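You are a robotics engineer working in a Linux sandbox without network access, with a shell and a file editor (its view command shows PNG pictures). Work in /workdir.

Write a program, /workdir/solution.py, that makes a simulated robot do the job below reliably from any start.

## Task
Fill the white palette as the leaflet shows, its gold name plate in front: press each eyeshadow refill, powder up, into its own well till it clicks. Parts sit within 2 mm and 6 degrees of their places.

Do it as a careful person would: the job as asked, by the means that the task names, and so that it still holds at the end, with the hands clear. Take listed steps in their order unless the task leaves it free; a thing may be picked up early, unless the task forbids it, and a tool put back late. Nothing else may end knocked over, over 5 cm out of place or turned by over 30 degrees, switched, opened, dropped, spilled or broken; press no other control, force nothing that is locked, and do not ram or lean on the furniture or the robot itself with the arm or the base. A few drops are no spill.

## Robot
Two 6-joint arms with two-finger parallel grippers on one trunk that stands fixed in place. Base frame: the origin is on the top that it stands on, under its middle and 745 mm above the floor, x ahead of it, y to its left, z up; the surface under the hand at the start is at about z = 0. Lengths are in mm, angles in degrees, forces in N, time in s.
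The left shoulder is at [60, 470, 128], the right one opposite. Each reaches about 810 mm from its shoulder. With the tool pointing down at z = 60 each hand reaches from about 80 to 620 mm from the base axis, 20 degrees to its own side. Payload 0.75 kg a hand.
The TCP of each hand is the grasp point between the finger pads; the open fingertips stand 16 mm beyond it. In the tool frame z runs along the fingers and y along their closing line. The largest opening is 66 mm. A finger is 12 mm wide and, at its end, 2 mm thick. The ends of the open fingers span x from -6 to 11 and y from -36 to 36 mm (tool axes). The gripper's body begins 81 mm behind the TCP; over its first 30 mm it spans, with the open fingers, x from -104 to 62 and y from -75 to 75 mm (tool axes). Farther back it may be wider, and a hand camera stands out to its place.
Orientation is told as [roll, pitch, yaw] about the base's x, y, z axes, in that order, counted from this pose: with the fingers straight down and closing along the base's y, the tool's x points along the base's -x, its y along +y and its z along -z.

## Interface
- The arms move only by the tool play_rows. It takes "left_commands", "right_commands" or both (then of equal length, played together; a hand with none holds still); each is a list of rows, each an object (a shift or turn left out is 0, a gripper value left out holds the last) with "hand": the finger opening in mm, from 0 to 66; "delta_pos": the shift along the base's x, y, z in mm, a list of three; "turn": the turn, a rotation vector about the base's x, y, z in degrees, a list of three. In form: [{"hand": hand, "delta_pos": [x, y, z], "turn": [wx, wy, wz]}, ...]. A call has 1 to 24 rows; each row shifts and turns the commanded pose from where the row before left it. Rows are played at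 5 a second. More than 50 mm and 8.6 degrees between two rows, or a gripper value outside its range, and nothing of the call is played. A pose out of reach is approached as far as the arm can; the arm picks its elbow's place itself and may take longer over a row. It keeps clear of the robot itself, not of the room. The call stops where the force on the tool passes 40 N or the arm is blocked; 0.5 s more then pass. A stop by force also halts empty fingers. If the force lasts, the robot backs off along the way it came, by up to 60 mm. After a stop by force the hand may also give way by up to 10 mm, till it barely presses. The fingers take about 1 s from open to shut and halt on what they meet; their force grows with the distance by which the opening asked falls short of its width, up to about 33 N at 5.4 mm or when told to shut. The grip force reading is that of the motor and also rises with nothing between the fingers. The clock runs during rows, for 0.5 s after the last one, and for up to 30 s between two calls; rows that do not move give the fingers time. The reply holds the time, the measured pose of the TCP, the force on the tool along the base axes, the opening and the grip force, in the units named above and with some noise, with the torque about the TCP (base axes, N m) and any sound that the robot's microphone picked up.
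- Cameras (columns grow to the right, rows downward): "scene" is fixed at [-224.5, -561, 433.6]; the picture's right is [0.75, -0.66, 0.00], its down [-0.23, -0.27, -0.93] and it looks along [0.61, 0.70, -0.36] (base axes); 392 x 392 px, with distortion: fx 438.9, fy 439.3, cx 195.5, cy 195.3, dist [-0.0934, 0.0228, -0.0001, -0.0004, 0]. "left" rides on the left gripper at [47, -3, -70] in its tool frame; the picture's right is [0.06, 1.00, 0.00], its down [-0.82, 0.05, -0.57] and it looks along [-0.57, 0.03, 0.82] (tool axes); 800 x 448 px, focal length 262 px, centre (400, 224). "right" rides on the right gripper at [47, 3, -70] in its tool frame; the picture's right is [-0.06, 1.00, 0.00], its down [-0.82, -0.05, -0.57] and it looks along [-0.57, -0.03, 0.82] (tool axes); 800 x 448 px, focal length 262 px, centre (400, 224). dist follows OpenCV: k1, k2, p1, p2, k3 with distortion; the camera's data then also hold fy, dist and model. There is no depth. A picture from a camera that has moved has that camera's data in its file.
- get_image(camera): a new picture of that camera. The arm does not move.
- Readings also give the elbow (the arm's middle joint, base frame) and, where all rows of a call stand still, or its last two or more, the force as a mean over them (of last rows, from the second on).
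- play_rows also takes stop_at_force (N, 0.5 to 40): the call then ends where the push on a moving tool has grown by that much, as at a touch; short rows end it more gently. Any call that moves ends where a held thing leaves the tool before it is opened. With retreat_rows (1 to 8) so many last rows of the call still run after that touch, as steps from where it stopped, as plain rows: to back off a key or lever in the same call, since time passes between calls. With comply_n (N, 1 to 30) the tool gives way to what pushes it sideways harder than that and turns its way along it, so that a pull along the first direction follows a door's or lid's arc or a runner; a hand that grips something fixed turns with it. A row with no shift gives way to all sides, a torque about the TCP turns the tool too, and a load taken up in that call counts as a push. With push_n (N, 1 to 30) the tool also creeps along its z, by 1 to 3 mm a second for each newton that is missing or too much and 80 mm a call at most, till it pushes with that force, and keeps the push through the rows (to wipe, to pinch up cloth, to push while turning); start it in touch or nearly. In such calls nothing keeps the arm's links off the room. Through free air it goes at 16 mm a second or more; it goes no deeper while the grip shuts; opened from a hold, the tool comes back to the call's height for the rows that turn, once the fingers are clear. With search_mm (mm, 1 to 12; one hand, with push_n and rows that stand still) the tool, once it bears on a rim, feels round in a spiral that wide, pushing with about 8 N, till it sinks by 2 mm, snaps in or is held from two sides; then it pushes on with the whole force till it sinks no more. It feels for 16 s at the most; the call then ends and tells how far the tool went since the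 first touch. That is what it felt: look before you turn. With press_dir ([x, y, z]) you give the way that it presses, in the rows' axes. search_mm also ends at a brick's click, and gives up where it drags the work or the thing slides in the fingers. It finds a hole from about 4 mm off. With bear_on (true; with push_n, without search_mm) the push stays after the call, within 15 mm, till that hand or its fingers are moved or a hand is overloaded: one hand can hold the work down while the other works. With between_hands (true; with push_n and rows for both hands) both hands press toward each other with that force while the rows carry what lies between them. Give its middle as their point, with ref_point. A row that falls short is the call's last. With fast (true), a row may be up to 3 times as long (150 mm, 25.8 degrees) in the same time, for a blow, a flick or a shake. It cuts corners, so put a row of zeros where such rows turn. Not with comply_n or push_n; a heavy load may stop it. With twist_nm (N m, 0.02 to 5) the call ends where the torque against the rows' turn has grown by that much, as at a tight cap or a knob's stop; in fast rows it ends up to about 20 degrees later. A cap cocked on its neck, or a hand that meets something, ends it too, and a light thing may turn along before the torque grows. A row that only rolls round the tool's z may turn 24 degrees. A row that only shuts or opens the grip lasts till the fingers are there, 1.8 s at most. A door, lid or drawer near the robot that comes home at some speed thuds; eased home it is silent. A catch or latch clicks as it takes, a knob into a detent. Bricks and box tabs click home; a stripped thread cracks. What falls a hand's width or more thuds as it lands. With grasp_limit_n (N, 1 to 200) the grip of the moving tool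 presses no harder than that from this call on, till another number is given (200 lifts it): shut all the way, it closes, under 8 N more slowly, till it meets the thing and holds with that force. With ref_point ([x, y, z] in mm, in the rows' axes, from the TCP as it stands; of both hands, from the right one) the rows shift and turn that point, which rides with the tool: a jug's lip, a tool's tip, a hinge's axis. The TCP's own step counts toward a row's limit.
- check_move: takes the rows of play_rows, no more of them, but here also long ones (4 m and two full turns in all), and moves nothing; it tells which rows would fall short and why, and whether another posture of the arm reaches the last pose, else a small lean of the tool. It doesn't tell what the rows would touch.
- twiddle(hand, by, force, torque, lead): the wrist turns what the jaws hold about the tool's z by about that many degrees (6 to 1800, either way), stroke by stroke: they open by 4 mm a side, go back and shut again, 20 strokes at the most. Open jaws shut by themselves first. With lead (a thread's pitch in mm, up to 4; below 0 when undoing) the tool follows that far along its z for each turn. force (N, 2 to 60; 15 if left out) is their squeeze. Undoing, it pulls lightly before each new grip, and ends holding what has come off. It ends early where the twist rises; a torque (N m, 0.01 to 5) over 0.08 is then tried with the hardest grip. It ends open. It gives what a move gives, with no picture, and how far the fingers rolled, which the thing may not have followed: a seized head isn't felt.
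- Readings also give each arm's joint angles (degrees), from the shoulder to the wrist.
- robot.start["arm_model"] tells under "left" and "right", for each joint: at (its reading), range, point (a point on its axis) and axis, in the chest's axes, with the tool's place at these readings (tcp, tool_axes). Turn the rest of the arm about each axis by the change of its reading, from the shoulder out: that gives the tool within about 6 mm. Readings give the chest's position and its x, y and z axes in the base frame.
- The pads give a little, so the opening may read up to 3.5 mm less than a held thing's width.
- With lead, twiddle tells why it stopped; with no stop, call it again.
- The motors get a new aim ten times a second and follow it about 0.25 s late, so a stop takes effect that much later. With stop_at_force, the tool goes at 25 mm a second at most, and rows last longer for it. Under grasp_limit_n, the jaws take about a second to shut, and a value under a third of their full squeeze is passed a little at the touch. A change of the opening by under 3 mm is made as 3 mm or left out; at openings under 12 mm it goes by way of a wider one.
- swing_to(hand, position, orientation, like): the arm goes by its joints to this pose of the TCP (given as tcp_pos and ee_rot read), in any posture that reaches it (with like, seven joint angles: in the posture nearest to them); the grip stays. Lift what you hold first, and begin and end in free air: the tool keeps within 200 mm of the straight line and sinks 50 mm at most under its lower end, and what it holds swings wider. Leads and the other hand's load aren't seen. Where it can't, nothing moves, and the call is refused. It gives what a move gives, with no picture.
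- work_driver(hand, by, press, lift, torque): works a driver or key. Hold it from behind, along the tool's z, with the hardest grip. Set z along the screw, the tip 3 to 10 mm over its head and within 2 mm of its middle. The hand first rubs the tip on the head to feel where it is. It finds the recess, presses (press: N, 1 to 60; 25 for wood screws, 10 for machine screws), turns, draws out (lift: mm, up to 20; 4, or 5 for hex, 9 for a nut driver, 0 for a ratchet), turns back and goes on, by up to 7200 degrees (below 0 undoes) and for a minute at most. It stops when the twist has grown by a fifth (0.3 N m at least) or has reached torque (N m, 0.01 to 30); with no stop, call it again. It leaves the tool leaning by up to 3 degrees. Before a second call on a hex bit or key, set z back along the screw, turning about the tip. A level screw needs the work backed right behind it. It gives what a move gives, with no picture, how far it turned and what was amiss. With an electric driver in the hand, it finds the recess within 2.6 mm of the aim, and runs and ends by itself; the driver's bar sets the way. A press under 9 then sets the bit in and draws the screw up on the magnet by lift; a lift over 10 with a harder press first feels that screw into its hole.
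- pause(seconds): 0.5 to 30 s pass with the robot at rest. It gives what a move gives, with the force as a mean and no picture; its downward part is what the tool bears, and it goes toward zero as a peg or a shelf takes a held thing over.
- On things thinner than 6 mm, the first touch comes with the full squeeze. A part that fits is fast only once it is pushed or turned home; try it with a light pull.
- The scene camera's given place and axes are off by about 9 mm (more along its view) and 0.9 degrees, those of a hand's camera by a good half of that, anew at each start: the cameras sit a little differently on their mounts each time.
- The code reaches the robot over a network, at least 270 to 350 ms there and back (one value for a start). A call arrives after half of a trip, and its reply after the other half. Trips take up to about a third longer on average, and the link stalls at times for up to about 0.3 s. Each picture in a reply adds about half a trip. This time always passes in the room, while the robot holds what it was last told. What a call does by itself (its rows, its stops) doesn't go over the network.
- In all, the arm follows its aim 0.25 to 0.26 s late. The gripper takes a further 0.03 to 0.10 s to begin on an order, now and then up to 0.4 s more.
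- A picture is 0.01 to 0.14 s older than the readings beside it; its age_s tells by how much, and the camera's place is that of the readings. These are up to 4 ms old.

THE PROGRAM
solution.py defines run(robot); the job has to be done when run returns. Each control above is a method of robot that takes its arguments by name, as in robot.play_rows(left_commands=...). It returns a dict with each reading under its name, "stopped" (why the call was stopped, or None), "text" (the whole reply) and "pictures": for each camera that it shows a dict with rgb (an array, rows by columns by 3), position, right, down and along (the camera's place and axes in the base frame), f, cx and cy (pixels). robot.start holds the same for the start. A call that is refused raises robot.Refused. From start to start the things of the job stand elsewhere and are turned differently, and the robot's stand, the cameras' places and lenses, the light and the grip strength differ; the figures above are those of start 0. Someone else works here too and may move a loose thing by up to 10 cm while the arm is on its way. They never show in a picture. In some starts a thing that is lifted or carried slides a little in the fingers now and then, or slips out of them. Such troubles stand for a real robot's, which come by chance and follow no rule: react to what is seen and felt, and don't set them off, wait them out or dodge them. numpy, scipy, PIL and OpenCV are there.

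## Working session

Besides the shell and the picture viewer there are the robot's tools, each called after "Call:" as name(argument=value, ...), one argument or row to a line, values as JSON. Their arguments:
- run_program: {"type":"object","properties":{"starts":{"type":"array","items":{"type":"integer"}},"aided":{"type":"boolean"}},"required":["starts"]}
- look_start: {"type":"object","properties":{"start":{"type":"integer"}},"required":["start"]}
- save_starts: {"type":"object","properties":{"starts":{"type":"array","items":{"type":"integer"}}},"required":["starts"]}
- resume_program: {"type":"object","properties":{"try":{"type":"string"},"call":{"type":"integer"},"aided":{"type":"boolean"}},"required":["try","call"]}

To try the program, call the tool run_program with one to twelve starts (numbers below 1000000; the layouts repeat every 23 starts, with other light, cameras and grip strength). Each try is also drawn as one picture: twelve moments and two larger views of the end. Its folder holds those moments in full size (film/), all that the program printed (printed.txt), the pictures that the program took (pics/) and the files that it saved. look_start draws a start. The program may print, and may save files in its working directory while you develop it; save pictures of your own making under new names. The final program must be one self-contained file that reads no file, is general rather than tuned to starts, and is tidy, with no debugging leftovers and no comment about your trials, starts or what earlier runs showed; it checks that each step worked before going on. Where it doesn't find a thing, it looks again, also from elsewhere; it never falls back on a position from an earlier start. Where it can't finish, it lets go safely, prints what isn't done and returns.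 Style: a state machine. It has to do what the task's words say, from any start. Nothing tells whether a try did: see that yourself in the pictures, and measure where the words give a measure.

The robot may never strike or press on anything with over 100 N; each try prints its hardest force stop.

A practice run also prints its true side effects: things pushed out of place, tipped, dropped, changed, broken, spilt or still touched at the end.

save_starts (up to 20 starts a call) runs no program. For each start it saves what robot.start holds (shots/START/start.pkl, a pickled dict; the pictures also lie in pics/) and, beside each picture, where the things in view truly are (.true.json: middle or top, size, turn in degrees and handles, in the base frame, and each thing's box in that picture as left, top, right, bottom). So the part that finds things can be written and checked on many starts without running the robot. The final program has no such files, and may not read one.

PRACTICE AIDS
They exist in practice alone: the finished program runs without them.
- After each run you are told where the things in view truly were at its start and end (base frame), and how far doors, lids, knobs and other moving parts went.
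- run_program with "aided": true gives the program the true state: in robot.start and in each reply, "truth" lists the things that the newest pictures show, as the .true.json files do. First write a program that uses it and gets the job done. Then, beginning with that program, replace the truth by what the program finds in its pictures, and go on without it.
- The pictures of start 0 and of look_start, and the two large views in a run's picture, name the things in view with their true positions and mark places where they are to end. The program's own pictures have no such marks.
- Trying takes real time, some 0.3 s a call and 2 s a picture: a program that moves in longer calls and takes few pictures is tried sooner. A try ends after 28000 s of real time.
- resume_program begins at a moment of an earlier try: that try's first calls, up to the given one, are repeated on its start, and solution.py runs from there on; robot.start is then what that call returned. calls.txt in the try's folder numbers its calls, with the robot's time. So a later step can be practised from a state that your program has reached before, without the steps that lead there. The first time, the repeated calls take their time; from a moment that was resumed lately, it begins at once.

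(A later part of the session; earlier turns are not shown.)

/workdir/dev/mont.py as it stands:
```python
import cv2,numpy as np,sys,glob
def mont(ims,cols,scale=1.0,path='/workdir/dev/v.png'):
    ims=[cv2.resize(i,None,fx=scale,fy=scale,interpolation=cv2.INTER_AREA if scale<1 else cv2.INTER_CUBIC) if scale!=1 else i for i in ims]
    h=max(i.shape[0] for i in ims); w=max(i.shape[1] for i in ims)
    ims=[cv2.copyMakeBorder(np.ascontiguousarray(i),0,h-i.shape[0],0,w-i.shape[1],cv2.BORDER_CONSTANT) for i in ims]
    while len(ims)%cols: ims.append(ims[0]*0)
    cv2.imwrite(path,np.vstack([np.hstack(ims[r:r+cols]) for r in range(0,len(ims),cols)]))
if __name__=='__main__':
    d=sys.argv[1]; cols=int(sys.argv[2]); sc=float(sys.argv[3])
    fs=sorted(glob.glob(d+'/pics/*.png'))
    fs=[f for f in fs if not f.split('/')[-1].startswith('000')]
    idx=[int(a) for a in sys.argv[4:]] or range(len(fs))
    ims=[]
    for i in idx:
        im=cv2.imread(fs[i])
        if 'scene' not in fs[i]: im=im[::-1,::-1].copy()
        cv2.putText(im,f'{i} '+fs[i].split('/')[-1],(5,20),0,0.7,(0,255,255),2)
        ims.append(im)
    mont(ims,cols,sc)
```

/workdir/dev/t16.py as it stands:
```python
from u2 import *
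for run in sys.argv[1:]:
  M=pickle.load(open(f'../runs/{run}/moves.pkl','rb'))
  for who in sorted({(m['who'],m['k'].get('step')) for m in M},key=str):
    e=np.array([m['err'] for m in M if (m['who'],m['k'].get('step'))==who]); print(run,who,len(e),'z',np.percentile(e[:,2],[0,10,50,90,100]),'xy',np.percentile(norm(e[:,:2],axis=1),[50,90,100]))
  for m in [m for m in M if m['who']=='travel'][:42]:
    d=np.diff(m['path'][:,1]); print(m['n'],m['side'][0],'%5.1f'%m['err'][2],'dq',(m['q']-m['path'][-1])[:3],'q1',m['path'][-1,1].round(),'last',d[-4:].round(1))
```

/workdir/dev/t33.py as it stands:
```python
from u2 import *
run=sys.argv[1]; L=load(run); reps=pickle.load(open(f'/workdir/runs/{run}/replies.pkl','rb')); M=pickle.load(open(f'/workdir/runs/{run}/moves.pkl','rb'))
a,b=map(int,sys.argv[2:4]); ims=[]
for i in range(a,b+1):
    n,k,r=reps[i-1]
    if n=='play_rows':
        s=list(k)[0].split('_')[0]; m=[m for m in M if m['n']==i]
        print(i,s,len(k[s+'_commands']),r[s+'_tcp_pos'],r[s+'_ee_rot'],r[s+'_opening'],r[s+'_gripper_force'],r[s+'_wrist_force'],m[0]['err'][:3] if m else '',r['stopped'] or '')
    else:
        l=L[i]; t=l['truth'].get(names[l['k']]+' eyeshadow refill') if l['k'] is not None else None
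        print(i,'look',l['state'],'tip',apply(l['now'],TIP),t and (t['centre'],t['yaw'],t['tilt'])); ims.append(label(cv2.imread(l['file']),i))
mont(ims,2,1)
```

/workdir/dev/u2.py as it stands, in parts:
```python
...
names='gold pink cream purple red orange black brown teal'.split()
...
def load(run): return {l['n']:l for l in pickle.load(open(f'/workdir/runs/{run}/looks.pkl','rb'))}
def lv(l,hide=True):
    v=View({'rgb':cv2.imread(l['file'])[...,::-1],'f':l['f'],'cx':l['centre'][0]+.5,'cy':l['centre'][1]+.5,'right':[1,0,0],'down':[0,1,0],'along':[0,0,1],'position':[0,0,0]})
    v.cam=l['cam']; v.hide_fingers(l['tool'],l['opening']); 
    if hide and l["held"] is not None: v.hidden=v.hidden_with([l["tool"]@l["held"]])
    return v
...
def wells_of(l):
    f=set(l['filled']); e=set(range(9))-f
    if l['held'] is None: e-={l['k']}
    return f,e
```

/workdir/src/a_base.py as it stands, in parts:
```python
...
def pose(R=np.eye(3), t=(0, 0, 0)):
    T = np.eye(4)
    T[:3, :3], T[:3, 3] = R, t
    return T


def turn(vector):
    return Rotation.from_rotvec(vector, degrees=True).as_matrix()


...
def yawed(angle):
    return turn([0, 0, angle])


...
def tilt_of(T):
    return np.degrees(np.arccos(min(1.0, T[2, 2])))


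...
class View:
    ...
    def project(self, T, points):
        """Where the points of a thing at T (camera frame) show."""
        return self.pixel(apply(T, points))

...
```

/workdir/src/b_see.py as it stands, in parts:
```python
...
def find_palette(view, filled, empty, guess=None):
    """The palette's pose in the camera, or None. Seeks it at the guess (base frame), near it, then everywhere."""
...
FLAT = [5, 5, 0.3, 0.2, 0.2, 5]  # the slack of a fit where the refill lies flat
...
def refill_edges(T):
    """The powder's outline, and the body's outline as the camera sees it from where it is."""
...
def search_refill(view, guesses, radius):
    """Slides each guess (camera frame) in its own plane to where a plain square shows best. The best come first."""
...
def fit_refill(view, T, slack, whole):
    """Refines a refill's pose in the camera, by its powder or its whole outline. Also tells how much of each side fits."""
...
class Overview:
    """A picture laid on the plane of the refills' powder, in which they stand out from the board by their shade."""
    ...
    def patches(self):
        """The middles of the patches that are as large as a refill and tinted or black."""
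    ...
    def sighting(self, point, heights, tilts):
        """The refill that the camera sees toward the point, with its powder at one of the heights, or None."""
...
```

View /workdir/dev/v.png

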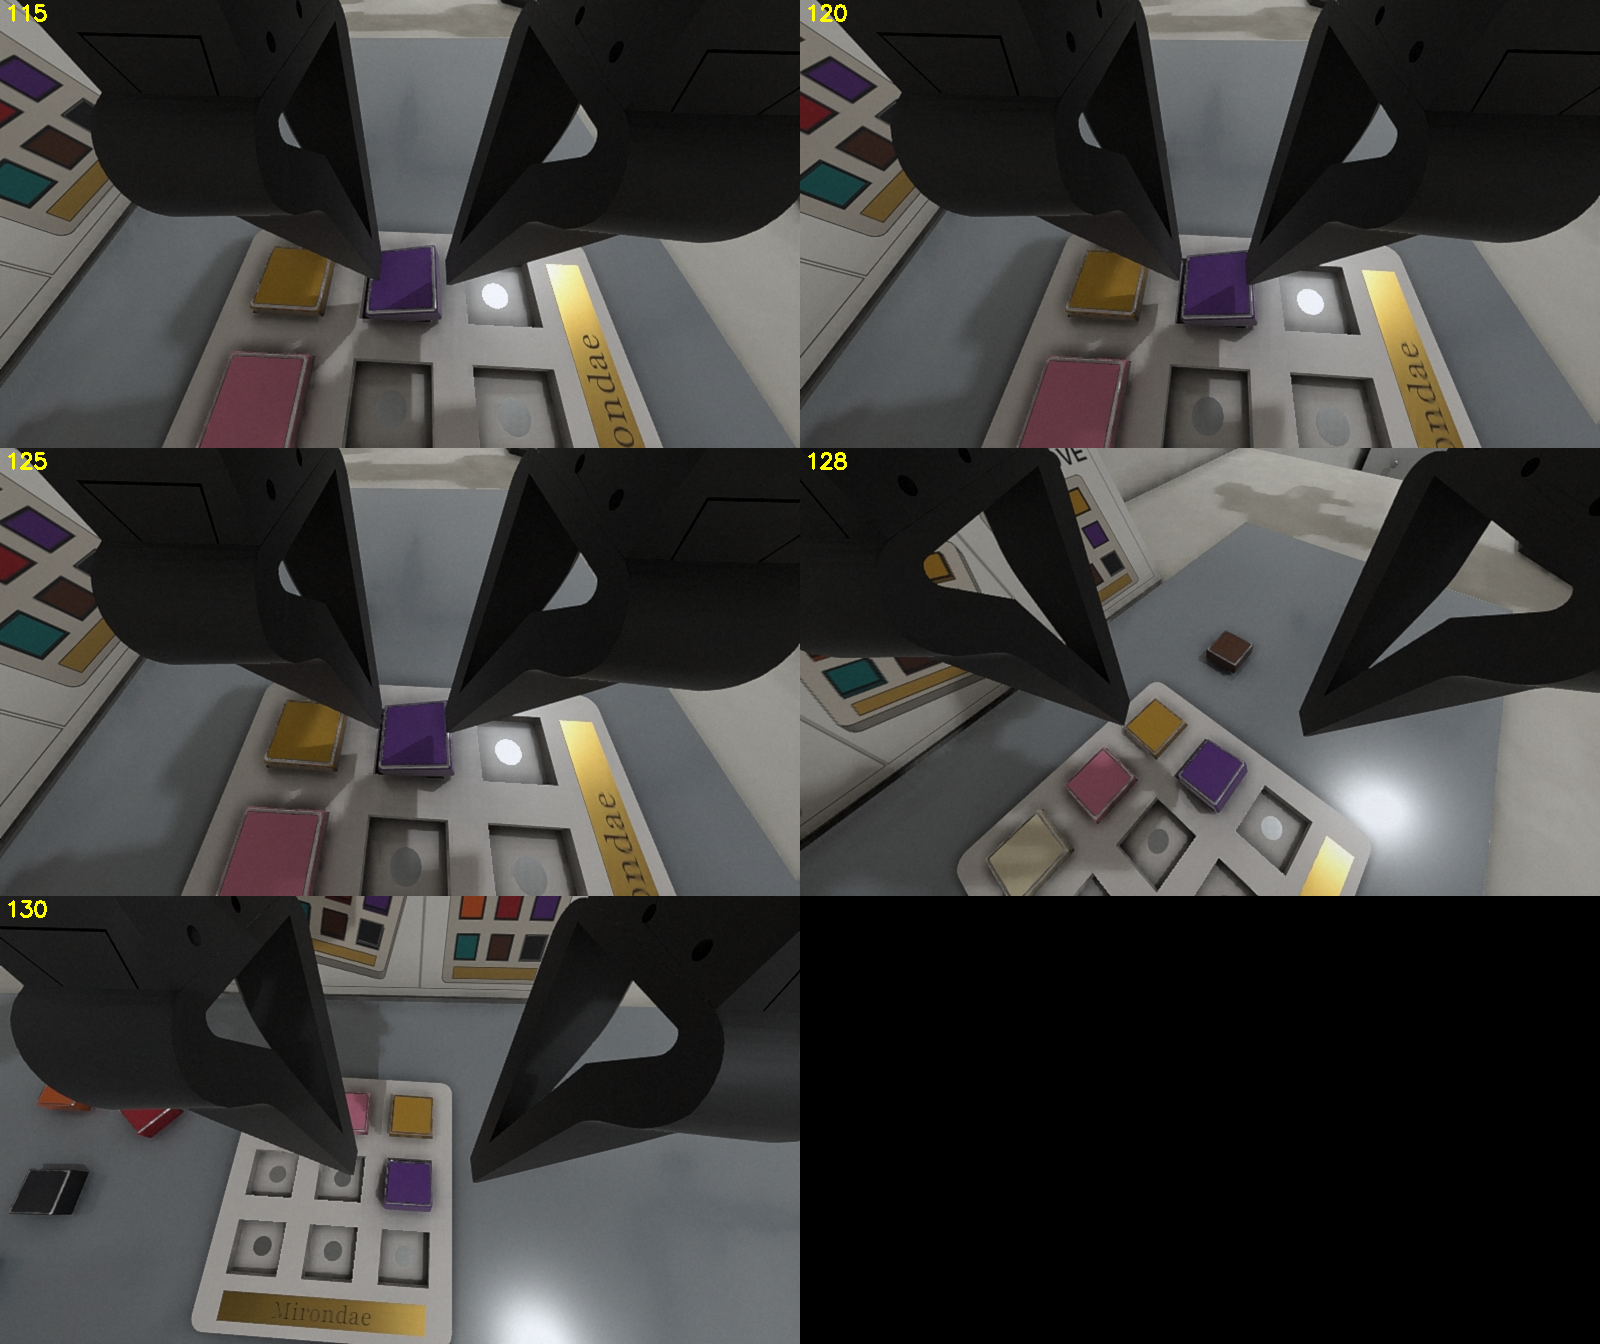

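```bash
cd /workdir/dev; cat > t40.py <<'EOF'
import re,sys,numpy as np
np.set_printoptions(precision=1,suppress=True,linewidth=200)
R=[]
num=lambda s:[float(x) for x in re.findall(r'-?\d+\.?\d*',s)]
for run in sys.argv[1:]:
    st=None; cur=None
    for l in open(f'/workdir/runs/{run}/trace.txt'):
        l=l.replace('np.float64','')
        m=re.match(r'\[(\d+) (\d+)s\] (\w+) (\w*) (\w+)',l)
        if m:
            st=m[3]; n=m[1]; name=m[4]; continue
        if ' plan (' in l: lean=int(l.split(', ')[2])
        if ' pal ' in l and 'true (' in l: pal=np.array(num(l.split('true')[1])[:2])
        if ' hold ' in l:
            v=num(l)
            if st=='carry': pre=v; pal0=pal
            if st=='insert': cur=dict(run=run,n=n,name=name,lean=lean,pre=pre,post=v,pal0=pal0,pal1=pal,tilt=None); R.append(cur)
        if ' lies ' in l and st=='press' and cur and cur['tilt'] is None: cur['tilt']=num(l)[-1]; cur['pal2']=pal
for r in R: r['eff']=5.5-r['pre'][2]+5*np.sin(np.radians(r['lean']))
R.sort(key=lambda r:r['eff'])
for r in R:
    d=-np.mean(r['post'][13:15]); dp=r['post'][4]-r['pre'][4]
    if '-a' in sys.argv or r['tilt']!=0 or d<1 or abs(dp)>2 or r['eff']>9.3 or r['eff']<4.8: print(r['run'],r['n'],r['name'],r['lean'],'depth %.1f eff %.1f x %.1f'%(5.5-r['pre'][2],r['eff'],r['pre'][0]),'dpitch %.1f in %.1f aside %.1f'%(dp,d,np.hypot(*r['post'][6:8])),'tilt',r['tilt'],'drag %.0f'%np.linalg.norm(r['pal1']-r['pal0']),'%.0f'%np.linalg.norm(r['pal2']-r['pal1']) if 'pal2' in r else '')
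for lean in(0,12,24):
    S=[r for r in R if r['lean']==lean]
    if S: print(lean,len(S),'depth',np.percentile([5.5-r['pre'][2] for r in S],[0,10,50,90,100]),'x',np.percentile([r['pre'][0] for r in S],[0,10,50,90,100]),'in',np.percentile([-np.mean(r['post'][13:15]) for r in S],[0,10,50,90,100]))
EOF
python3 t40.py 023_start36 023_start40 023_start34 023_start58 023_start46 023_start39; echo; python3 t40.py 022_start19 022_start4 022_start18 022_start1 022_start7 022_start13; python3 t16.py 023_start36 023_start39 023_start58 | grep start | grep -E "lower_to|carry|take_ref"
```

```text
023_start46 202 brown 0 depth 3.4 eff 3.4 x -1.2 dpitch 0.0 in 4.0 aside 2.5 tilt 0.0 drag 2 1
023_start46 106 purple 0 depth 3.9 eff 3.9 x -1.8 dpitch 0.0 in 2.7 aside 3.0 tilt 0.0 drag 2 1
023_start58 32 gold 0 depth 4.0 eff 4.0 x -1.6 dpitch 0.0 in 1.6 aside 3.0 tilt 0.0 drag 2 1
023_start46 155 orange 0 depth 4.0 eff 4.0 x -1.0 dpitch 0.0 in 2.5 aside 2.9 tilt 0.0 drag 1 0
023_start58 101 purple 0 depth 4.1 eff 4.1 x -0.7 dpitch 0.0 in 2.2 aside 3.2 tilt 0.0 drag 1 0
023_start39 243 orange 0 depth 4.1 eff 4.1 x -1.1 dpitch 0.0 in 2.8 aside 2.6 tilt 0.0 drag 3 1
023_start40 125 red 0 depth 4.3 eff 4.3 x -0.8 dpitch 0.0 in 2.2 aside 2.6 tilt 0.0 drag 1 0
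023_start58 195 brown 0 depth 4.5 eff 4.5 x 0.2 dpitch 0.0 in 2.3 aside 2.6 tilt 0.0 drag 2 0
023_start40 148 orange 0 depth 4.6 eff 4.6 x -1.1 dpitch 0.0 in 3.2 aside 2.4 tilt 0.0 drag 3 0
023_start58 78 cream 12 depth 3.6 eff 4.6 x -0.1 dpitch 0.0 in 1.5 aside 3.2 tilt 0.0 drag 3 0
023_start34 158 orange 0 depth 4.7 eff 4.7 x -0.8 dpitch 0.0 in 2.8 aside 2.6 tilt 0.0 drag 3 0
023_start36 163 black 24 depth 7.6 eff 9.6 x -2.0 dpitch 0.0 in 0.7 aside 3.5 tilt 0.0 drag 3 1
023_start39 107 purple 24 depth 8.7 eff 10.7 x -1.7 dpitch 0.0 in 0.8 aside 1.9 tilt 17.0 drag 4 4
023_start36 43 pink 12 depth 9.7 eff 10.7 x -2.1 dpitch 0.0 in 0.2 aside 2.8 tilt 0.0 drag 3 2
0 33 depth [3.4 4.  5.1 7.  8. ] x [-1.8 -1.6 -0.6  0.1  1. ] in [1.4 1.6 2.3 2.8 4. ]
12 16 depth [3.6 4.7 5.7 6.8 9.7] x [-2.1 -1.4 -0.3  0.1  0.6] in [0.2 1.6 2.  2.5 3.2]
24 7 depth [3.9 4.4 6.3 8.  8.7] x [-2.6 -2.2 -0.7  0.7  1.1] in [0.7 0.8 2.1 3.2 3.8]

022_start4 251 brown 0 depth 0.7 eff 0.7 x -1.2 dpitch 0.0 in 3.4 aside 2.7 tilt 0.0 drag 3 0
022_start13 228 brown 0 depth 3.1 eff 3.1 x -1.2 dpitch 0.0 in 1.1 aside 2.4 tilt 0.0 drag 1 1
022_start19 212 brown 12 depth 2.7 eff 3.7 x -0.9 dpitch 0.0 in 1.8 aside 2.9 tilt 0.0 drag 1 1
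022_start1 195 black 0 depth 4.0 eff 4.0 x -1.3 dpitch 0.0 in 3.2 aside 2.7 tilt 0.0 drag 1 0
022_start19 189 black 0 depth 4.1 eff 4.1 x 0.5 dpitch 0.0 in 2.2 aside 2.9 tilt 0.0 drag 1 0
022_start19 236 teal 0 depth 4.3 eff 4.3 x -0.9 dpitch 0.0 in 1.2 aside 3.1 tilt 0.0 drag 2 0
022_start4 165 orange 0 depth 4.3 eff 4.3 x -0.8 dpitch 0.0 in 1.9 aside 2.7 tilt 0.0 drag 2 0
022_start7 163 orange 0 depth 4.4 eff 4.4 x -0.7 dpitch -3.0 in 4.4 aside 2.1 tilt 0.0 drag 4 0
022_start1 55 pink 0 depth 4.5 eff 4.5 x -0.7 dpitch 0.0 in 2.3 aside 2.4 tilt 0.0 drag 6 0
022_start1 245 teal 0 depth 4.5 eff 4.5 x -0.2 dpitch 0.0 in 2.4 aside 2.7 tilt 0.0 drag 3 0
022_start4 276 teal 0 depth 4.6 eff 4.6 x -1.1 dpitch 0.0 in 2.5 aside 2.5 tilt 0.0 drag 4 1
022_start13 127 purple 0 depth 4.7 eff 4.7 x -2.6 dpitch 0.0 in 2.4 aside 2.5 tilt 0.0 drag 3 0
022_start13 252 teal 12 depth 6.4 eff 7.4 x -0.9 dpitch -9.0 in -1.2 aside 7.4 tilt None drag 1 
022_start13 76 cream 12 depth 7.4 eff 8.4 x 0.4 dpitch -15.0 in -3.0 aside 6.2 tilt None drag 3 
022_start4 228 black 12 depth 8.5 eff 9.5 x -2.3 dpitch 0.0 in 1.4 aside 2.8 tilt 0.0 drag 3 0
022_start7 89 cream 12 depth 9.2 eff 10.2 x -1.0 dpitch 0.0 in 1.0 aside 3.3 tilt 0.0 drag 3 0
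0 30 depth [0.7 4.1 5.3 6.1 7.5] x [-2.6 -1.3 -0.2  0.5  1.4] in [1.1 1.6 2.4 3.4 4.4]
12 20 depth [2.7 4.8 6.5 8.1 9.2] x [-2.3 -1.7 -0.6  0.9  1.5] in [-3.   0.8  2.1  3.4  3.5]
24 6 depth [3.1 3.5 4.9 6.2 6.8] x [-3.7 -2.5 -0.3  1.8  2.2] in [1.2 1.2 2.5 3.4 3.5]
023_start36 ('carry', 5) 9 z [-1.33 -1.   -0.69 -0.41 -0.11] xy [1.04 1.59 2.13]
023_start36 ('lower_to', 2.5) 9 z [-2.41 -1.93 -0.18  1.23  1.41] xy [0.89 1.19 1.39]
023_start36 ('lower_to', 5) 9 z [-1.66 -1.38 -0.18  0.27  0.81] xy [0.91 1.36 1.38]
023_start36 ('take_refill', 6) 9 z [-1.11 -1.08 -0.41  0.83  1.04] xy [0.85 1.27 1.69]
023_start39 ('carry', 5) 11 z [-1.14 -0.62 -0.27  0.61  0.68] xy [0.93 1.2  1.26]
023_start39 ('lower_to', 2.5) 11 z [-1.96 -0.87 -0.29  0.13  0.67] xy [0.72 1.05 1.38]
023_start39 ('lower_to', 5) 15 z [-0.94 -0.28  0.1   0.75  3.43] xy [0.51 0.97 0.99]
023_start39 ('take_refill', 6) 14 z [-3.47 -2.89 -0.32  0.85  1.16] xy [0.84 1.37 1.43]
023_start58 ('carry', 5) 9 z [-1.6  -1.57 -0.71 -0.1   0.04] xy [1.11 1.55 1.93]
023_start58 ('lower_to', 2.5) 10 z [-2.32 -1.91 -0.78  1.16  2.04] xy [1.   1.4  1.53]
023_start58 ('lower_to', 5) 9 z [-0.27 -0.19  0.45  1.18  1.45] xy [0.67 0.96 1.09]
023_start58 ('take_refill', 6) 9 z [-0.97 -0.89 -0.25  1.1   1.73] xy [0.8  1.53 1.74]
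```

```bash
cd /workdir; T() { sed 's/np.float64//g; s/array//g' runs/$1/trace.txt | awk "/^\[$2 /,/^\[$3 /" | cut -c1-200; }; T 023_start58 205 232 | grep -v ' pal '; T 023_start40 9 22 | sed 's/stock.*\(.gold[^)]*)\).*true/stock \1 true/; s/stock {.*true/stock true/' | grep -v ' pal '; cd dev; python3 t33.py 023_start58 206 225 | grep look
```

```text
[205 428s] locate teal right
     plan ('left', -87, 0, 44, '')
     lies teal False ([245.0, 185.0, 16.0], -90.0, 0)
     stock {'teal': (243, 187, 33)} true ([245.0, 185.0, 16.0], -90.0, 0)
     plan ('left', -3, 0, 44, 'relay')
[208 438s] take_refill teal left
   TROUBLE the refill is not where it was
[211 448s] recover teal left
[211 448s] survey teal left
     lies teal False ([245.0, 185.0, 16.0], -90.0, 0)
     stock {'teal': (240, 186, 36)} true ([245.0, 185.0, 16.0], -90.0, 0)
[213 453s] locate teal left
     plan ('left', -2, 0, 44, 'relay')
     lies teal False ([245.0, 185.0, 16.0], -90.0, 0)
     stock {} true ([245.0, 185.0, 16.0], -90.0, 0)
[215 460s] survey teal left
     lies teal False ([245.0, 185.0, 16.0], -90.0, 0)
     stock {'teal': (241, 186, 36)} true ([245.0, 185.0, 16.0], -90.0, 0)
[217 468s] locate teal left
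     plan ('left', -2, 0, 44, 'relay')
     lies teal False ([245.0, 185.0, 16.0], -90.0, 0)
     stock {} true ([245.0, 185.0, 16.0], -90.0, 0)
[219 475s] survey teal left
     lies teal False ([245.0, 185.0, 16.0], -90.0, 0)
     stock {'teal': (242, 182, 25)} true ([245.0, 185.0, 16.0], -90.0, 0)
[221 482s] locate teal left
     plan ('left', 1, 0, 44, 'relay')
     stock {'teal': (244, 182)} true ([245.0, 185.0, 16.0], -90.0, 0)
     plan ('left', -88, 0, 44, '')
[223 489s] take_refill teal left
[230 506s] carry teal left
     hold True [ 1.   0.  -2.3  0.  -0.4  0. ] at [-13.6   0.4  53.2] [-9.3  9.5  0.6] z [35.7 40.5 40.6] 28.8
     hold True [ 1.   0.  -2.3  0.  -0.4  0. ] at [-4.5 -5.1 30.1] [-9.1  8.9 -0.1] z [12.7 17.4 17.5] 28.8
[234 513s] insert teal left
     hold True [ 1.   0.  -2.3  0.  -0.4  0. ] at [ 2.6  1.9 11.1] [-9.3  9.2  0.1] z [-6.4 -1.6 -1.6] 28.8
[241 526s] press teal left
     lies teal True ([250.0, -11.0, 26.0], -88.0, 0)
   call 245 play_rows ['heard: snap'] None
[246 535s] inspect  left
     lies gold False None
     lies pink True None
     lies cream True None
     lies purple True None
     lies red True None
     lies orange True None
     lies black True None
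     lies brown True None
     lies teal True None
     lies gold True None
[251 551s] finish  right
[9 33s] locate gold left
     plan ('right', 42, 12, 44, '')
     stock {'teal': (244, 245), 'pink': (240, 158), 'purple': (244, -214), 'black': (299, 195), 'cream': (364, -213), 'brown': (349, -159), 'orange': (359, 233), 'red': (361, 161), 'gold': (255, -163)
     plan ('right', 42, 12, 44, '')
[12 42s] take_refill gold right
   TROUBLE the refill is not where it was
[14 48s] recover gold right
[15 50s] survey gold right
     stock {'teal': (244, 245), 'pink': (240, 158), 'purple': (244, -214), 'black': (299, 195), 'cream': (364, -212), 'brown': (349, -159), 'orange': (359, 233), 'red': (354, 141), 'gold': (306, -177)
[17 53s] locate gold right
     plan ('right', 48, 12, 44, '')
     stock {'teal': (244, 245), 'pink': (240, 158), 'purple': (244, -214), 'black': (299, 195), 'cream': (364, -213), 'brown': (350, -160), 'orange': (359, 233), 'red': (354, 141), 'gold': (307, -179)
     plan ('right', 48, 12, 44, '')
[19 57s] take_refill gold right
[26 74s] carry gold right
     hold True [-0.3 -0.  -0.3  0.   0.1  0. ] at [-12.4  15.3  52.1] [ 8.6  9.6 -0.6] z [34.7 39.1 39.7] 28.8
     hold True [-0.3 -0.  -0.3  0.   0.1  0. ] at [-5.7  6.5 29.6] [9.  9.2 0.1] z [12.2 16.9 17. ] 28.8
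[30 81s] insert gold right
     hold True [-0.3 -0.  -0.3  0.   0.1  0. ] at [ 2.3 -1.4  9.5] [ 9.2  9.1 -0.9] z [-7.9 -3.2 -3.2] 28.8
[35 92s] press gold right
     lies gold True ([354.0, -33.0, 26.0], 91.0, 0)
   call 39 play_rows ['heard: snap'] None
[40 101s] locate pink right
     plan ('left', -88, 12, 44, '')
     stock true ([245.0, 165.0
     plan ('left', -88, 12, 44, '')
[43 112s] take_refill pink left
[50 125s] carry pink left
     hold True [-0.7  0.   0.4  0.  -0.3  0. ] at [-16.6  -4.6  52.7] [-9.   8.7  0.7] z [35.4 40.  40.1] 28.8
     hold True [-0.7  0.   0.4  0.  -0.3  0. ] at [-6.2 -6.  29.5] [-9.1  9.1  0.3] z [12.1 16.8 16.9] 28.8
[54 132s] insert pink left
     hold True [-0.7  0.   0.4  0.  -0.3  0. ] at [ 2.2  1.4 10.3] [-9.2  9.   0.5] z [-7.1 -2.4 -2.3] 28.8
[59 143s] press pink left
     lies pink True ([356.0, 11.0, 26.0], -89.0, 0)
   call 63 play_rows ['heard: snap'] None
[64 152s] locate cream left
     plan ('right', 1, 24, 44, '')
     stock true ([365.0, -215.0, 16.0], -90.0, 0)
     plan ('right', 0, 24, 44, '')
[67 161s] take_refill cream right
[74 176s] carry cream right
     hold True [ 0.1 -0.  -0.8  0.   0.   0. ] at [-20.4  19.7  48.7] [9.8 9.7 0.8] z [31.  36.  36.2] 28.8
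     hold True [ 0.1 -0.  -0.8  0.   0.   0. ] at [-4.2  4.  31.2] [8.6 8.5 0. ] z [14.  18.5 18.5] 28.8
[78 186s] insert cream right
     hold True [ 0.1 -0.  -0.8  0.   0.   0. ] at [ 2.4 -1.8 10.7] [9.3 9.2 0.2] z [-6.7 -2.  -1.9] 28.8
[83 196s] press cream right
     lies cream True ([357.0, 58.0, 26.0], -1.0, 0)
   call 87 play_rows ['heard: snap'] None
[88 206s] locate purple right
     plan ('right', 91, 0, 44, '')
     stock true ([245.0, -215.0, 16.0], -90.0, 0)
     plan ('right', 91, 0, 44, '')
[90 210s] take_refill purple right
[97 224s] carry purple right
     hold True [-0.9  0.   0.4  0.  -0.3  0. ] at [-10.   14.2  52.9] [ 8.6  9.1 -0.7] z [35.6 40.1 40.4] 28.8
     hold True [-0.9  0.   0.4  0.  -0.3  0. ] at [-6.3  5.5 29.6] [ 9.   9.2 -0.2] z [12.3 16.9 17. ] 28.8
[101 230s] insert purple right
     hold True [-0.9  0.   0.4  0.  -0.3  0. ] at [ 2.6 -1.6 10.4] [ 9.2  9.1 -0.8] z [-7.  -2.3 -2.2] 28.8
[106 241s] press purple right
     lies purple True ([314.0, -32.0, 26.0], -88.0, 0)
   call 110 play_rows ['heard: snap'] None
[111 251s] locate red right
     plan ('left', -88, 0, 44, '')
     stock true ([365.0, 165.0, 16.0], -90.0, 0)
     plan ('left', -88, 0, 44, '')
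[114 261s] take_refill red left
[121 275s] carry red left
     hold True [-0.8  0.   1.2  0.  -0.1  0. ] at [-12.   -6.2  53.3] [-8.4  9.3  0. ] z [36.  40.4 40.9] 28.8
     hold True [-0.8  0.   1.2  0.  -0.1  0. ] at [-6.4 -4.7 29. ] [-8.9  8.9 -0.1] z [11.7 16.3 16.3] 28.8
[125 282s] insert red left
     hold True [-0.8  0.   1.2  0.  -0.1  0. ] at [ 2.   1.7 10.4] [-9.1  9.2  0.1] z [-7.  -2.2 -2.2] 28.8
[130 292s] press red left
     lies red True ([314.0, 13.0, 26.0], -88.0, 0)
   call 134 play_rows ['heard: snap'] None
[135 302s] locate orange left
     plan ('left', 3, 0, 44, '')
     stock true ([365.0, 235.0, 16.0], -90.0, 0)
     plan ('left', 2, 0, 44, '')
[137 307s] take_refill orange left
[144 322s] carry orange left
     hold True [-1.1  0.   0.9  0.  -0.3  0. ] at [-12.1 -14.6  54.1] [-9.5  8.9  0. ] z [36.6 41.2 41.6] 28.8
     hold True [-1.1  0.   0.9  0.  -0.3  0. ] at [-7.  -4.9 29.1] [-9.1  8.9 -0.1] z [11.7 16.4 16.5] 28.8
[148 332s] insert orange left
     hold True [-1.1  0.   0.9  0.  -0.3  0. ] at [2.  1.3 9.4] [-9.2  9.1  0.6] z [-8.  -3.2 -3.2] 28.8
[154 344s] press orange left
     lies orange True ([316.0, 57.0, 26.0], 180.0, 0)
   call 158 play_rows ['heard: snap'] None
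[159 354s] locate black left
     plan ('left', -88, 12, 44, '')
     stock true ([305.0, 200.0, 16.0], -90.0, 0)
     plan ('left', -88, 12, 44, '')
[161 357s] take_refill black left
[168 371s] carry black left
     hold True [-0.2  0.   0.4  0.  -0.3  0. ] at [-13.9   1.5  52.3] [-8.   9.7  0.7] z [35.  39.1 40. ] 28.8
     hold True [-0.2  0.   0.4  0.  -0.3  0. ] at [-6.7 -3.9 29.6] [-8.8  8.8  0.4] z [12.3 16.9 16.9] 28.8
[172 378s] insert black left
     hold True [-0.2  0.   0.4  0.  -0.3  0. ] at [ 2.2  1.9 10.7] [-9.   9.3 -0.4] z [-6.7 -2.1 -1.9] 28.8
[177 390s] press black left
     lies black True ([272.0, -37.0, 26.0], -88.0, 0)
   call 181 play_rows ['heard: snap'] None
[182 400s] locate brown left
     plan ('right', 9, 0, 44, '')
     stock true ([351.0, -162.0, 16.0], 97.0, 0)
     plan ('right', 7, 0, 44, '')
[185 410s] take_refill brown right
[192 424s] carry brown right
     hold True [-0.6 -0.   0.   0.  -0.3  0. ] at [-14.6  13.3  52.1] [ 8.3  8.8 -0.7] z [35.  39.3 39.6] 28.8
     hold True [-0.6 -0.   0.   0.  -0.3  0. ] at [-6.9  6.4 29.9] [ 9.1  9.3 -0.1] z [12.5 17.2 17.3] 28.8
[196 433s] insert brown right
     hold True [-0.6 -0.   0.   0.  -0.3  0. ] at [ 2.  -1.9 10.7] [9.3 9.2 0.7] z [-6.7 -2.  -1.9] 28.8
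[201 443s] press brown right
     lies brown True ([272.0, 11.0, 26.0], 179.0, 0)
   call 205 play_rows ['heard: snap'] None
[206 453s] locate teal right
     plan ('left', -22, 0, 44, '')
     stock true ([252.0, 251.0, 16.0], 156.0, 0)
     plan ('left', -23, 0, 44, '')
[209 462s] take_refill teal left
[216 478s] carry teal left
     hold True [-0.5  0.   0.5  0.  -0.7  0. ] at [-20.6  -7.9  55. ] [-9.4  9.  -0.9] z [37.6 42.2 42.5] 28.8
     hold True [-0.5  0.   0.5  0.  -0.7  0. ] at [-6.9 -5.  30. ] [-9.4  9.  -0.1] z [12.6 17.2 17.5] 28.8
[220 487s] insert teal left
     hold True [-0.5  0.   0.5  0.  -0.7  0. ] at [ 2.1  1.9 11.1] [-9.5  9.3 -0.1] z [-6.4 -1.6 -1.5] 28.8
[225 498s] press teal left
     lies teal True ([273.0, 56.0, 26.0], 91.0, 0)
   call 229 play_rows ['heard: snap'] None
[230 508s] inspect  left
     lies gold True None
     lies pink True None
     lies cream True None
     lies purple True None
     lies red True None
     lies orange True None
     lies black True None
     lies brown True None
     lies teal True None
[232 512s] finish  left
208 look locate tip [238.54 183.06  92.19] ([245.0, 185.0, 16.0], -90.0, 0)
211 look take_refill tip [240.07 186.09  56.72] ([245.0, 185.0, 16.0], -90.0, 0)
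213 look survey tip [242.66 186.57 100.06] ([245.0, 185.0, 16.0], -90.0, 0)
215 look locate tip [239.36 185.37 106.19] ([245.0, 185.0, 16.0], -90.0, 0)
217 look survey tip [241.81 186.31  99.75] ([245.0, 185.0, 16.0], -90.0, 0)
219 look locate tip [240.43 185.91 105.07] ([245.0, 185.0, 16.0], -90.0, 0)
221 look survey tip [241.12 185.72  99.49] ([245.0, 185.0, 16.0], -90.0, 0)
223 look locate tip [240.95 181.47  95.13] ([245.0, 185.0, 16.0], -90.0, 0)
225 look take_refill tip [243.47 181.14  44.06] ([245.0, 185.0, 16.0], -90.0, 0)
```

View /workdir/dev/v.png

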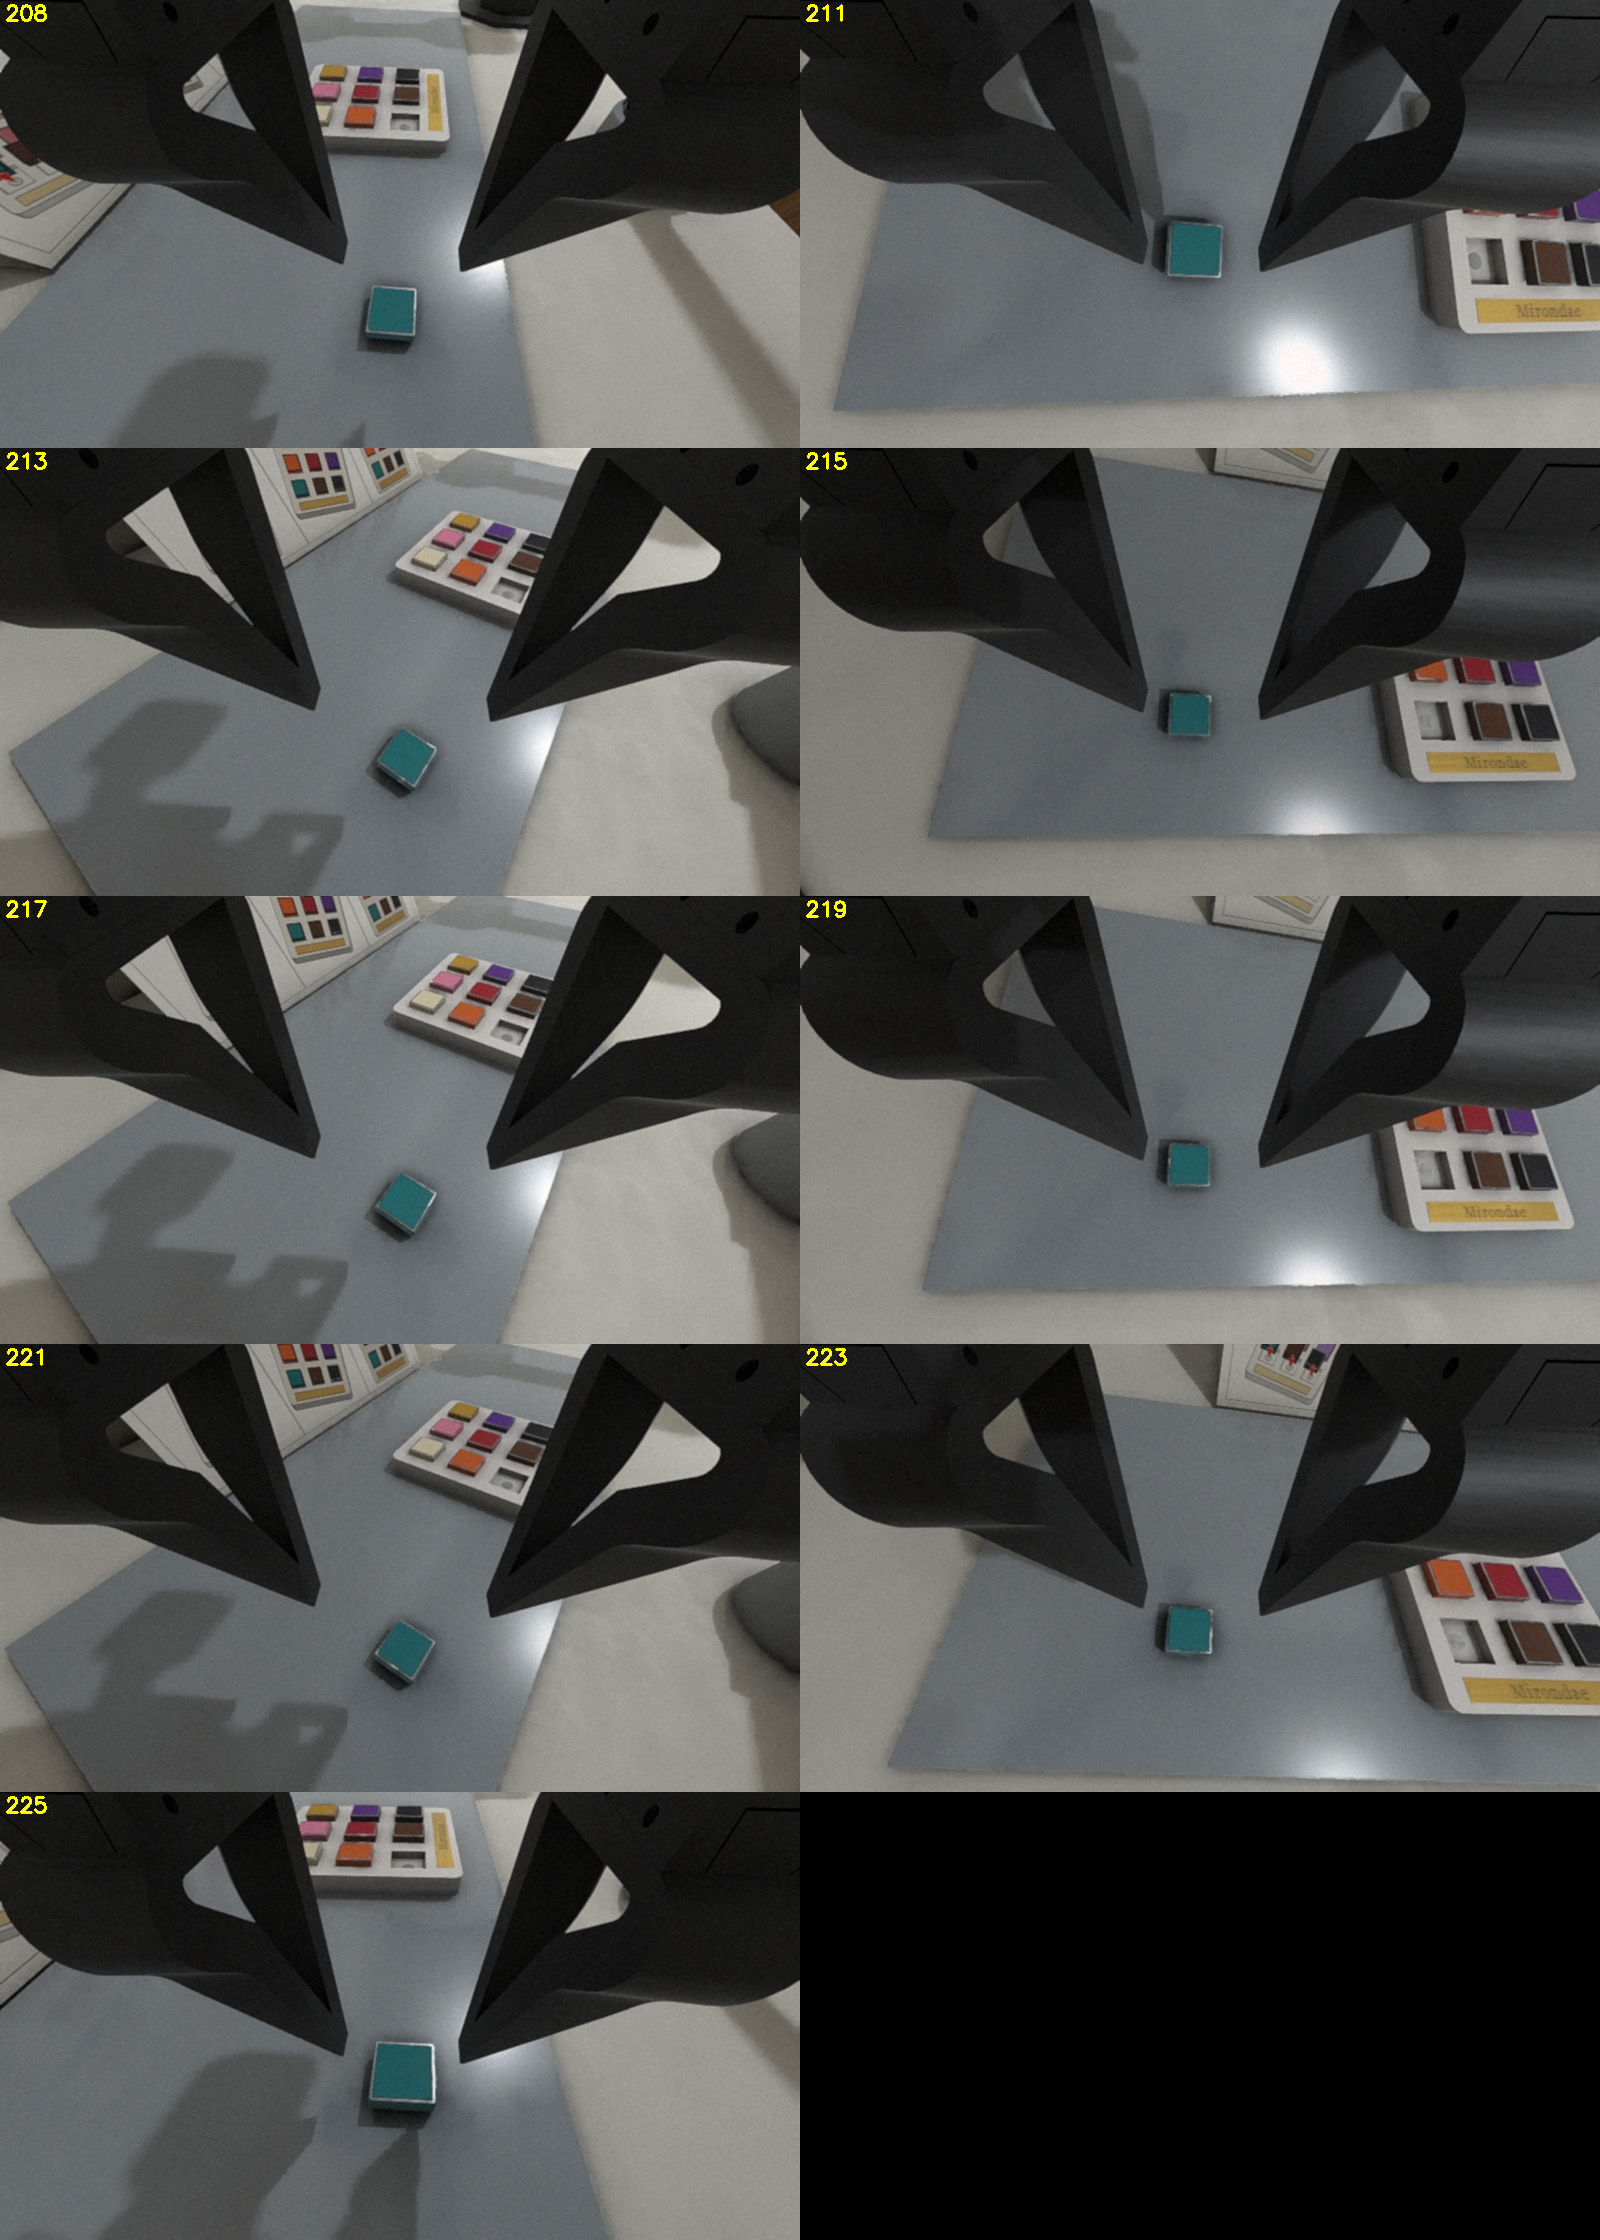

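```bash
cd /workdir/dev; cat > t41.py <<'EOF'
from u2 import *
L=load(sys.argv[1]); ims=[]
for n in map(int,sys.argv[2:]):
    l=L[n]; v=lv(l); f,e=wells_of(l); F=find_palette(v,f,e,l['palette']); P=l['palette']
    if F is not None:
        P=v.cam@F; print('level',P[:3,3],tilt_of(P)); c=v.cam@l['tool']
        R=turn(np.degrees(np.cross(P[:3,2],[0,0,1]))); c=pose(R@c[:3,:3],c[:3,3]); v.cam=c@inv(l['tool']); v.cam[2,3]+=25-(v.cam@F)[2,3]; P=v.cam@F
    O=Overview(v,P); t=l['truth'][names[l['k']]+' eyeshadow refill']
    for p in O.patches():
        if norm(p[:2]-t['centre'][:2])<25:
            G=[pose(yawed(y),p) for y in range(0,90,10)]
            found=search_refill(v,[inv(v.cam)@g for g in G],9)[:3]
            for s,T0 in found:
                T,sides=fit_refill(v,T0,FLAT,True); T2,s2=fit_refill(v,T0,[5,5,8,.2,.2,5],True); print(n,'%.2f'%s,(v.cam@T)[:3,3],sides,'%.2f'%search_refill(v,[T],1.5)[0][0],'| free z',(v.cam@T2)[:3,3],s2,'%.2f'%search_refill(v,[T2],1.5)[0][0])
            T,sides=fit_refill(v,found[0][1],FLAT,True)
            u=v.project(T,[0,0,0]).astype(int); im=v.image[u[1]-50:u[1]+50,u[0]-50:u[0]+50,::-1].astype(np.uint8); im=cv2.resize(im,None,fx=4,fy=4,interpolation=cv2.INTER_CUBIC)
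            for e in refill_edges(T):
                for q in (v.project(T,e.points)-u+50+.375)*4: cv2.circle(im,tuple(q.astype(int).tolist()),1,(0,0,255),-1)
            ims.append(im); print(O.sighting(p,[22],[np.zeros(3)]) is not None)
mont(ims,4,1)
EOF
python3 t41.py 023_start58 208 213 215 223
```

```text
level [299.33 -54.95  23.05] 1.2286644305649932
208 0.17 [237.09 186.61  21.89] [0.45 0.2  0.05 0.35] 0.17 | free z [237.33 185.71  16.68] [0.45 0.25 0.4  0.35] 0.12
208 0.16 [246.9  190.23  21.81] [1.   0.3  0.4  0.55] 0.18 | free z [247.61 189.32  17.44] [1.   0.35 0.4  0.4 ] 0.11
208 0.16 [237.43 185.97  22.18] [0.35 0.6  0.35 0.35] 0.12 | free z [237.47 186.36  23.66] [0.35 0.6  0.35 0.3 ] 0.12
False
level [298.58 -59.43  24.03] 0.32664316456130826
213 0.15 [242.76 183.68  21.61] [0.3  1.   0.95 0.45] 0.14 | free z [243.38 182.58  15.84] [0.95 1.   0.95 0.5 ] 0.36
213 0.14 [242.87 183.7   21.67] [0.   1.   0.95 0.5 ] 0.07 | free z [243.42 182.54  15.66] [0.95 1.   0.95 0.45] 0.36
213 0.13 [235.08 185.95  22.06] [0.4  0.3  0.3  0.25] 0.13 | free z [235.01 186.17  22.91] [0.45 0.3  0.3  0.25] 0.14
False
level [300.64 -52.42  21.39] 1.071283173567855
215 0.14 [246.08 188.29  21.94] [0.45 0.45 0.65 0.4 ] 0.10 | free z [246.22 187.86  19.07] [0.65 0.45 0.7  0.45] 0.11
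215 0.14 [244.11 190.08  21.71] [0.45 1.   0.9  0.35] 0.07 | free z [244.54 190.19  14.73] [0.95 1.   0.9  0.6 ] 0.26
215 0.13 [238.25 185.44  21.91] [0.4  0.6  0.45 0.35] 0.11 | free z [237.82 184.47  11.08] [0.35 0.5  0.3  0.3 ] 0.10
False
level [299.71 -53.79  23.53] 0.489622701555026
223 0.18 [236.63 185.34  21.99] [0.4  0.6  0.35 0.35] 0.18 | free z [237.46 185.28  19.6 ] [0.45 0.55 0.25 0.5 ] 0.13
223 0.17 [239.05 185.51  21.88] [0.55 0.7  0.35 0.35] 0.13 | free z [239.24 185.41  20.04] [0.55 0.7  0.45 0.25] 0.10
223 0.17 [243.56 181.65  21.63] [1.   0.55 0.85 1.  ] 0.28 | free z [244.64 181.17  16.79] [1. 1. 1. 1.] 0.76
True
```

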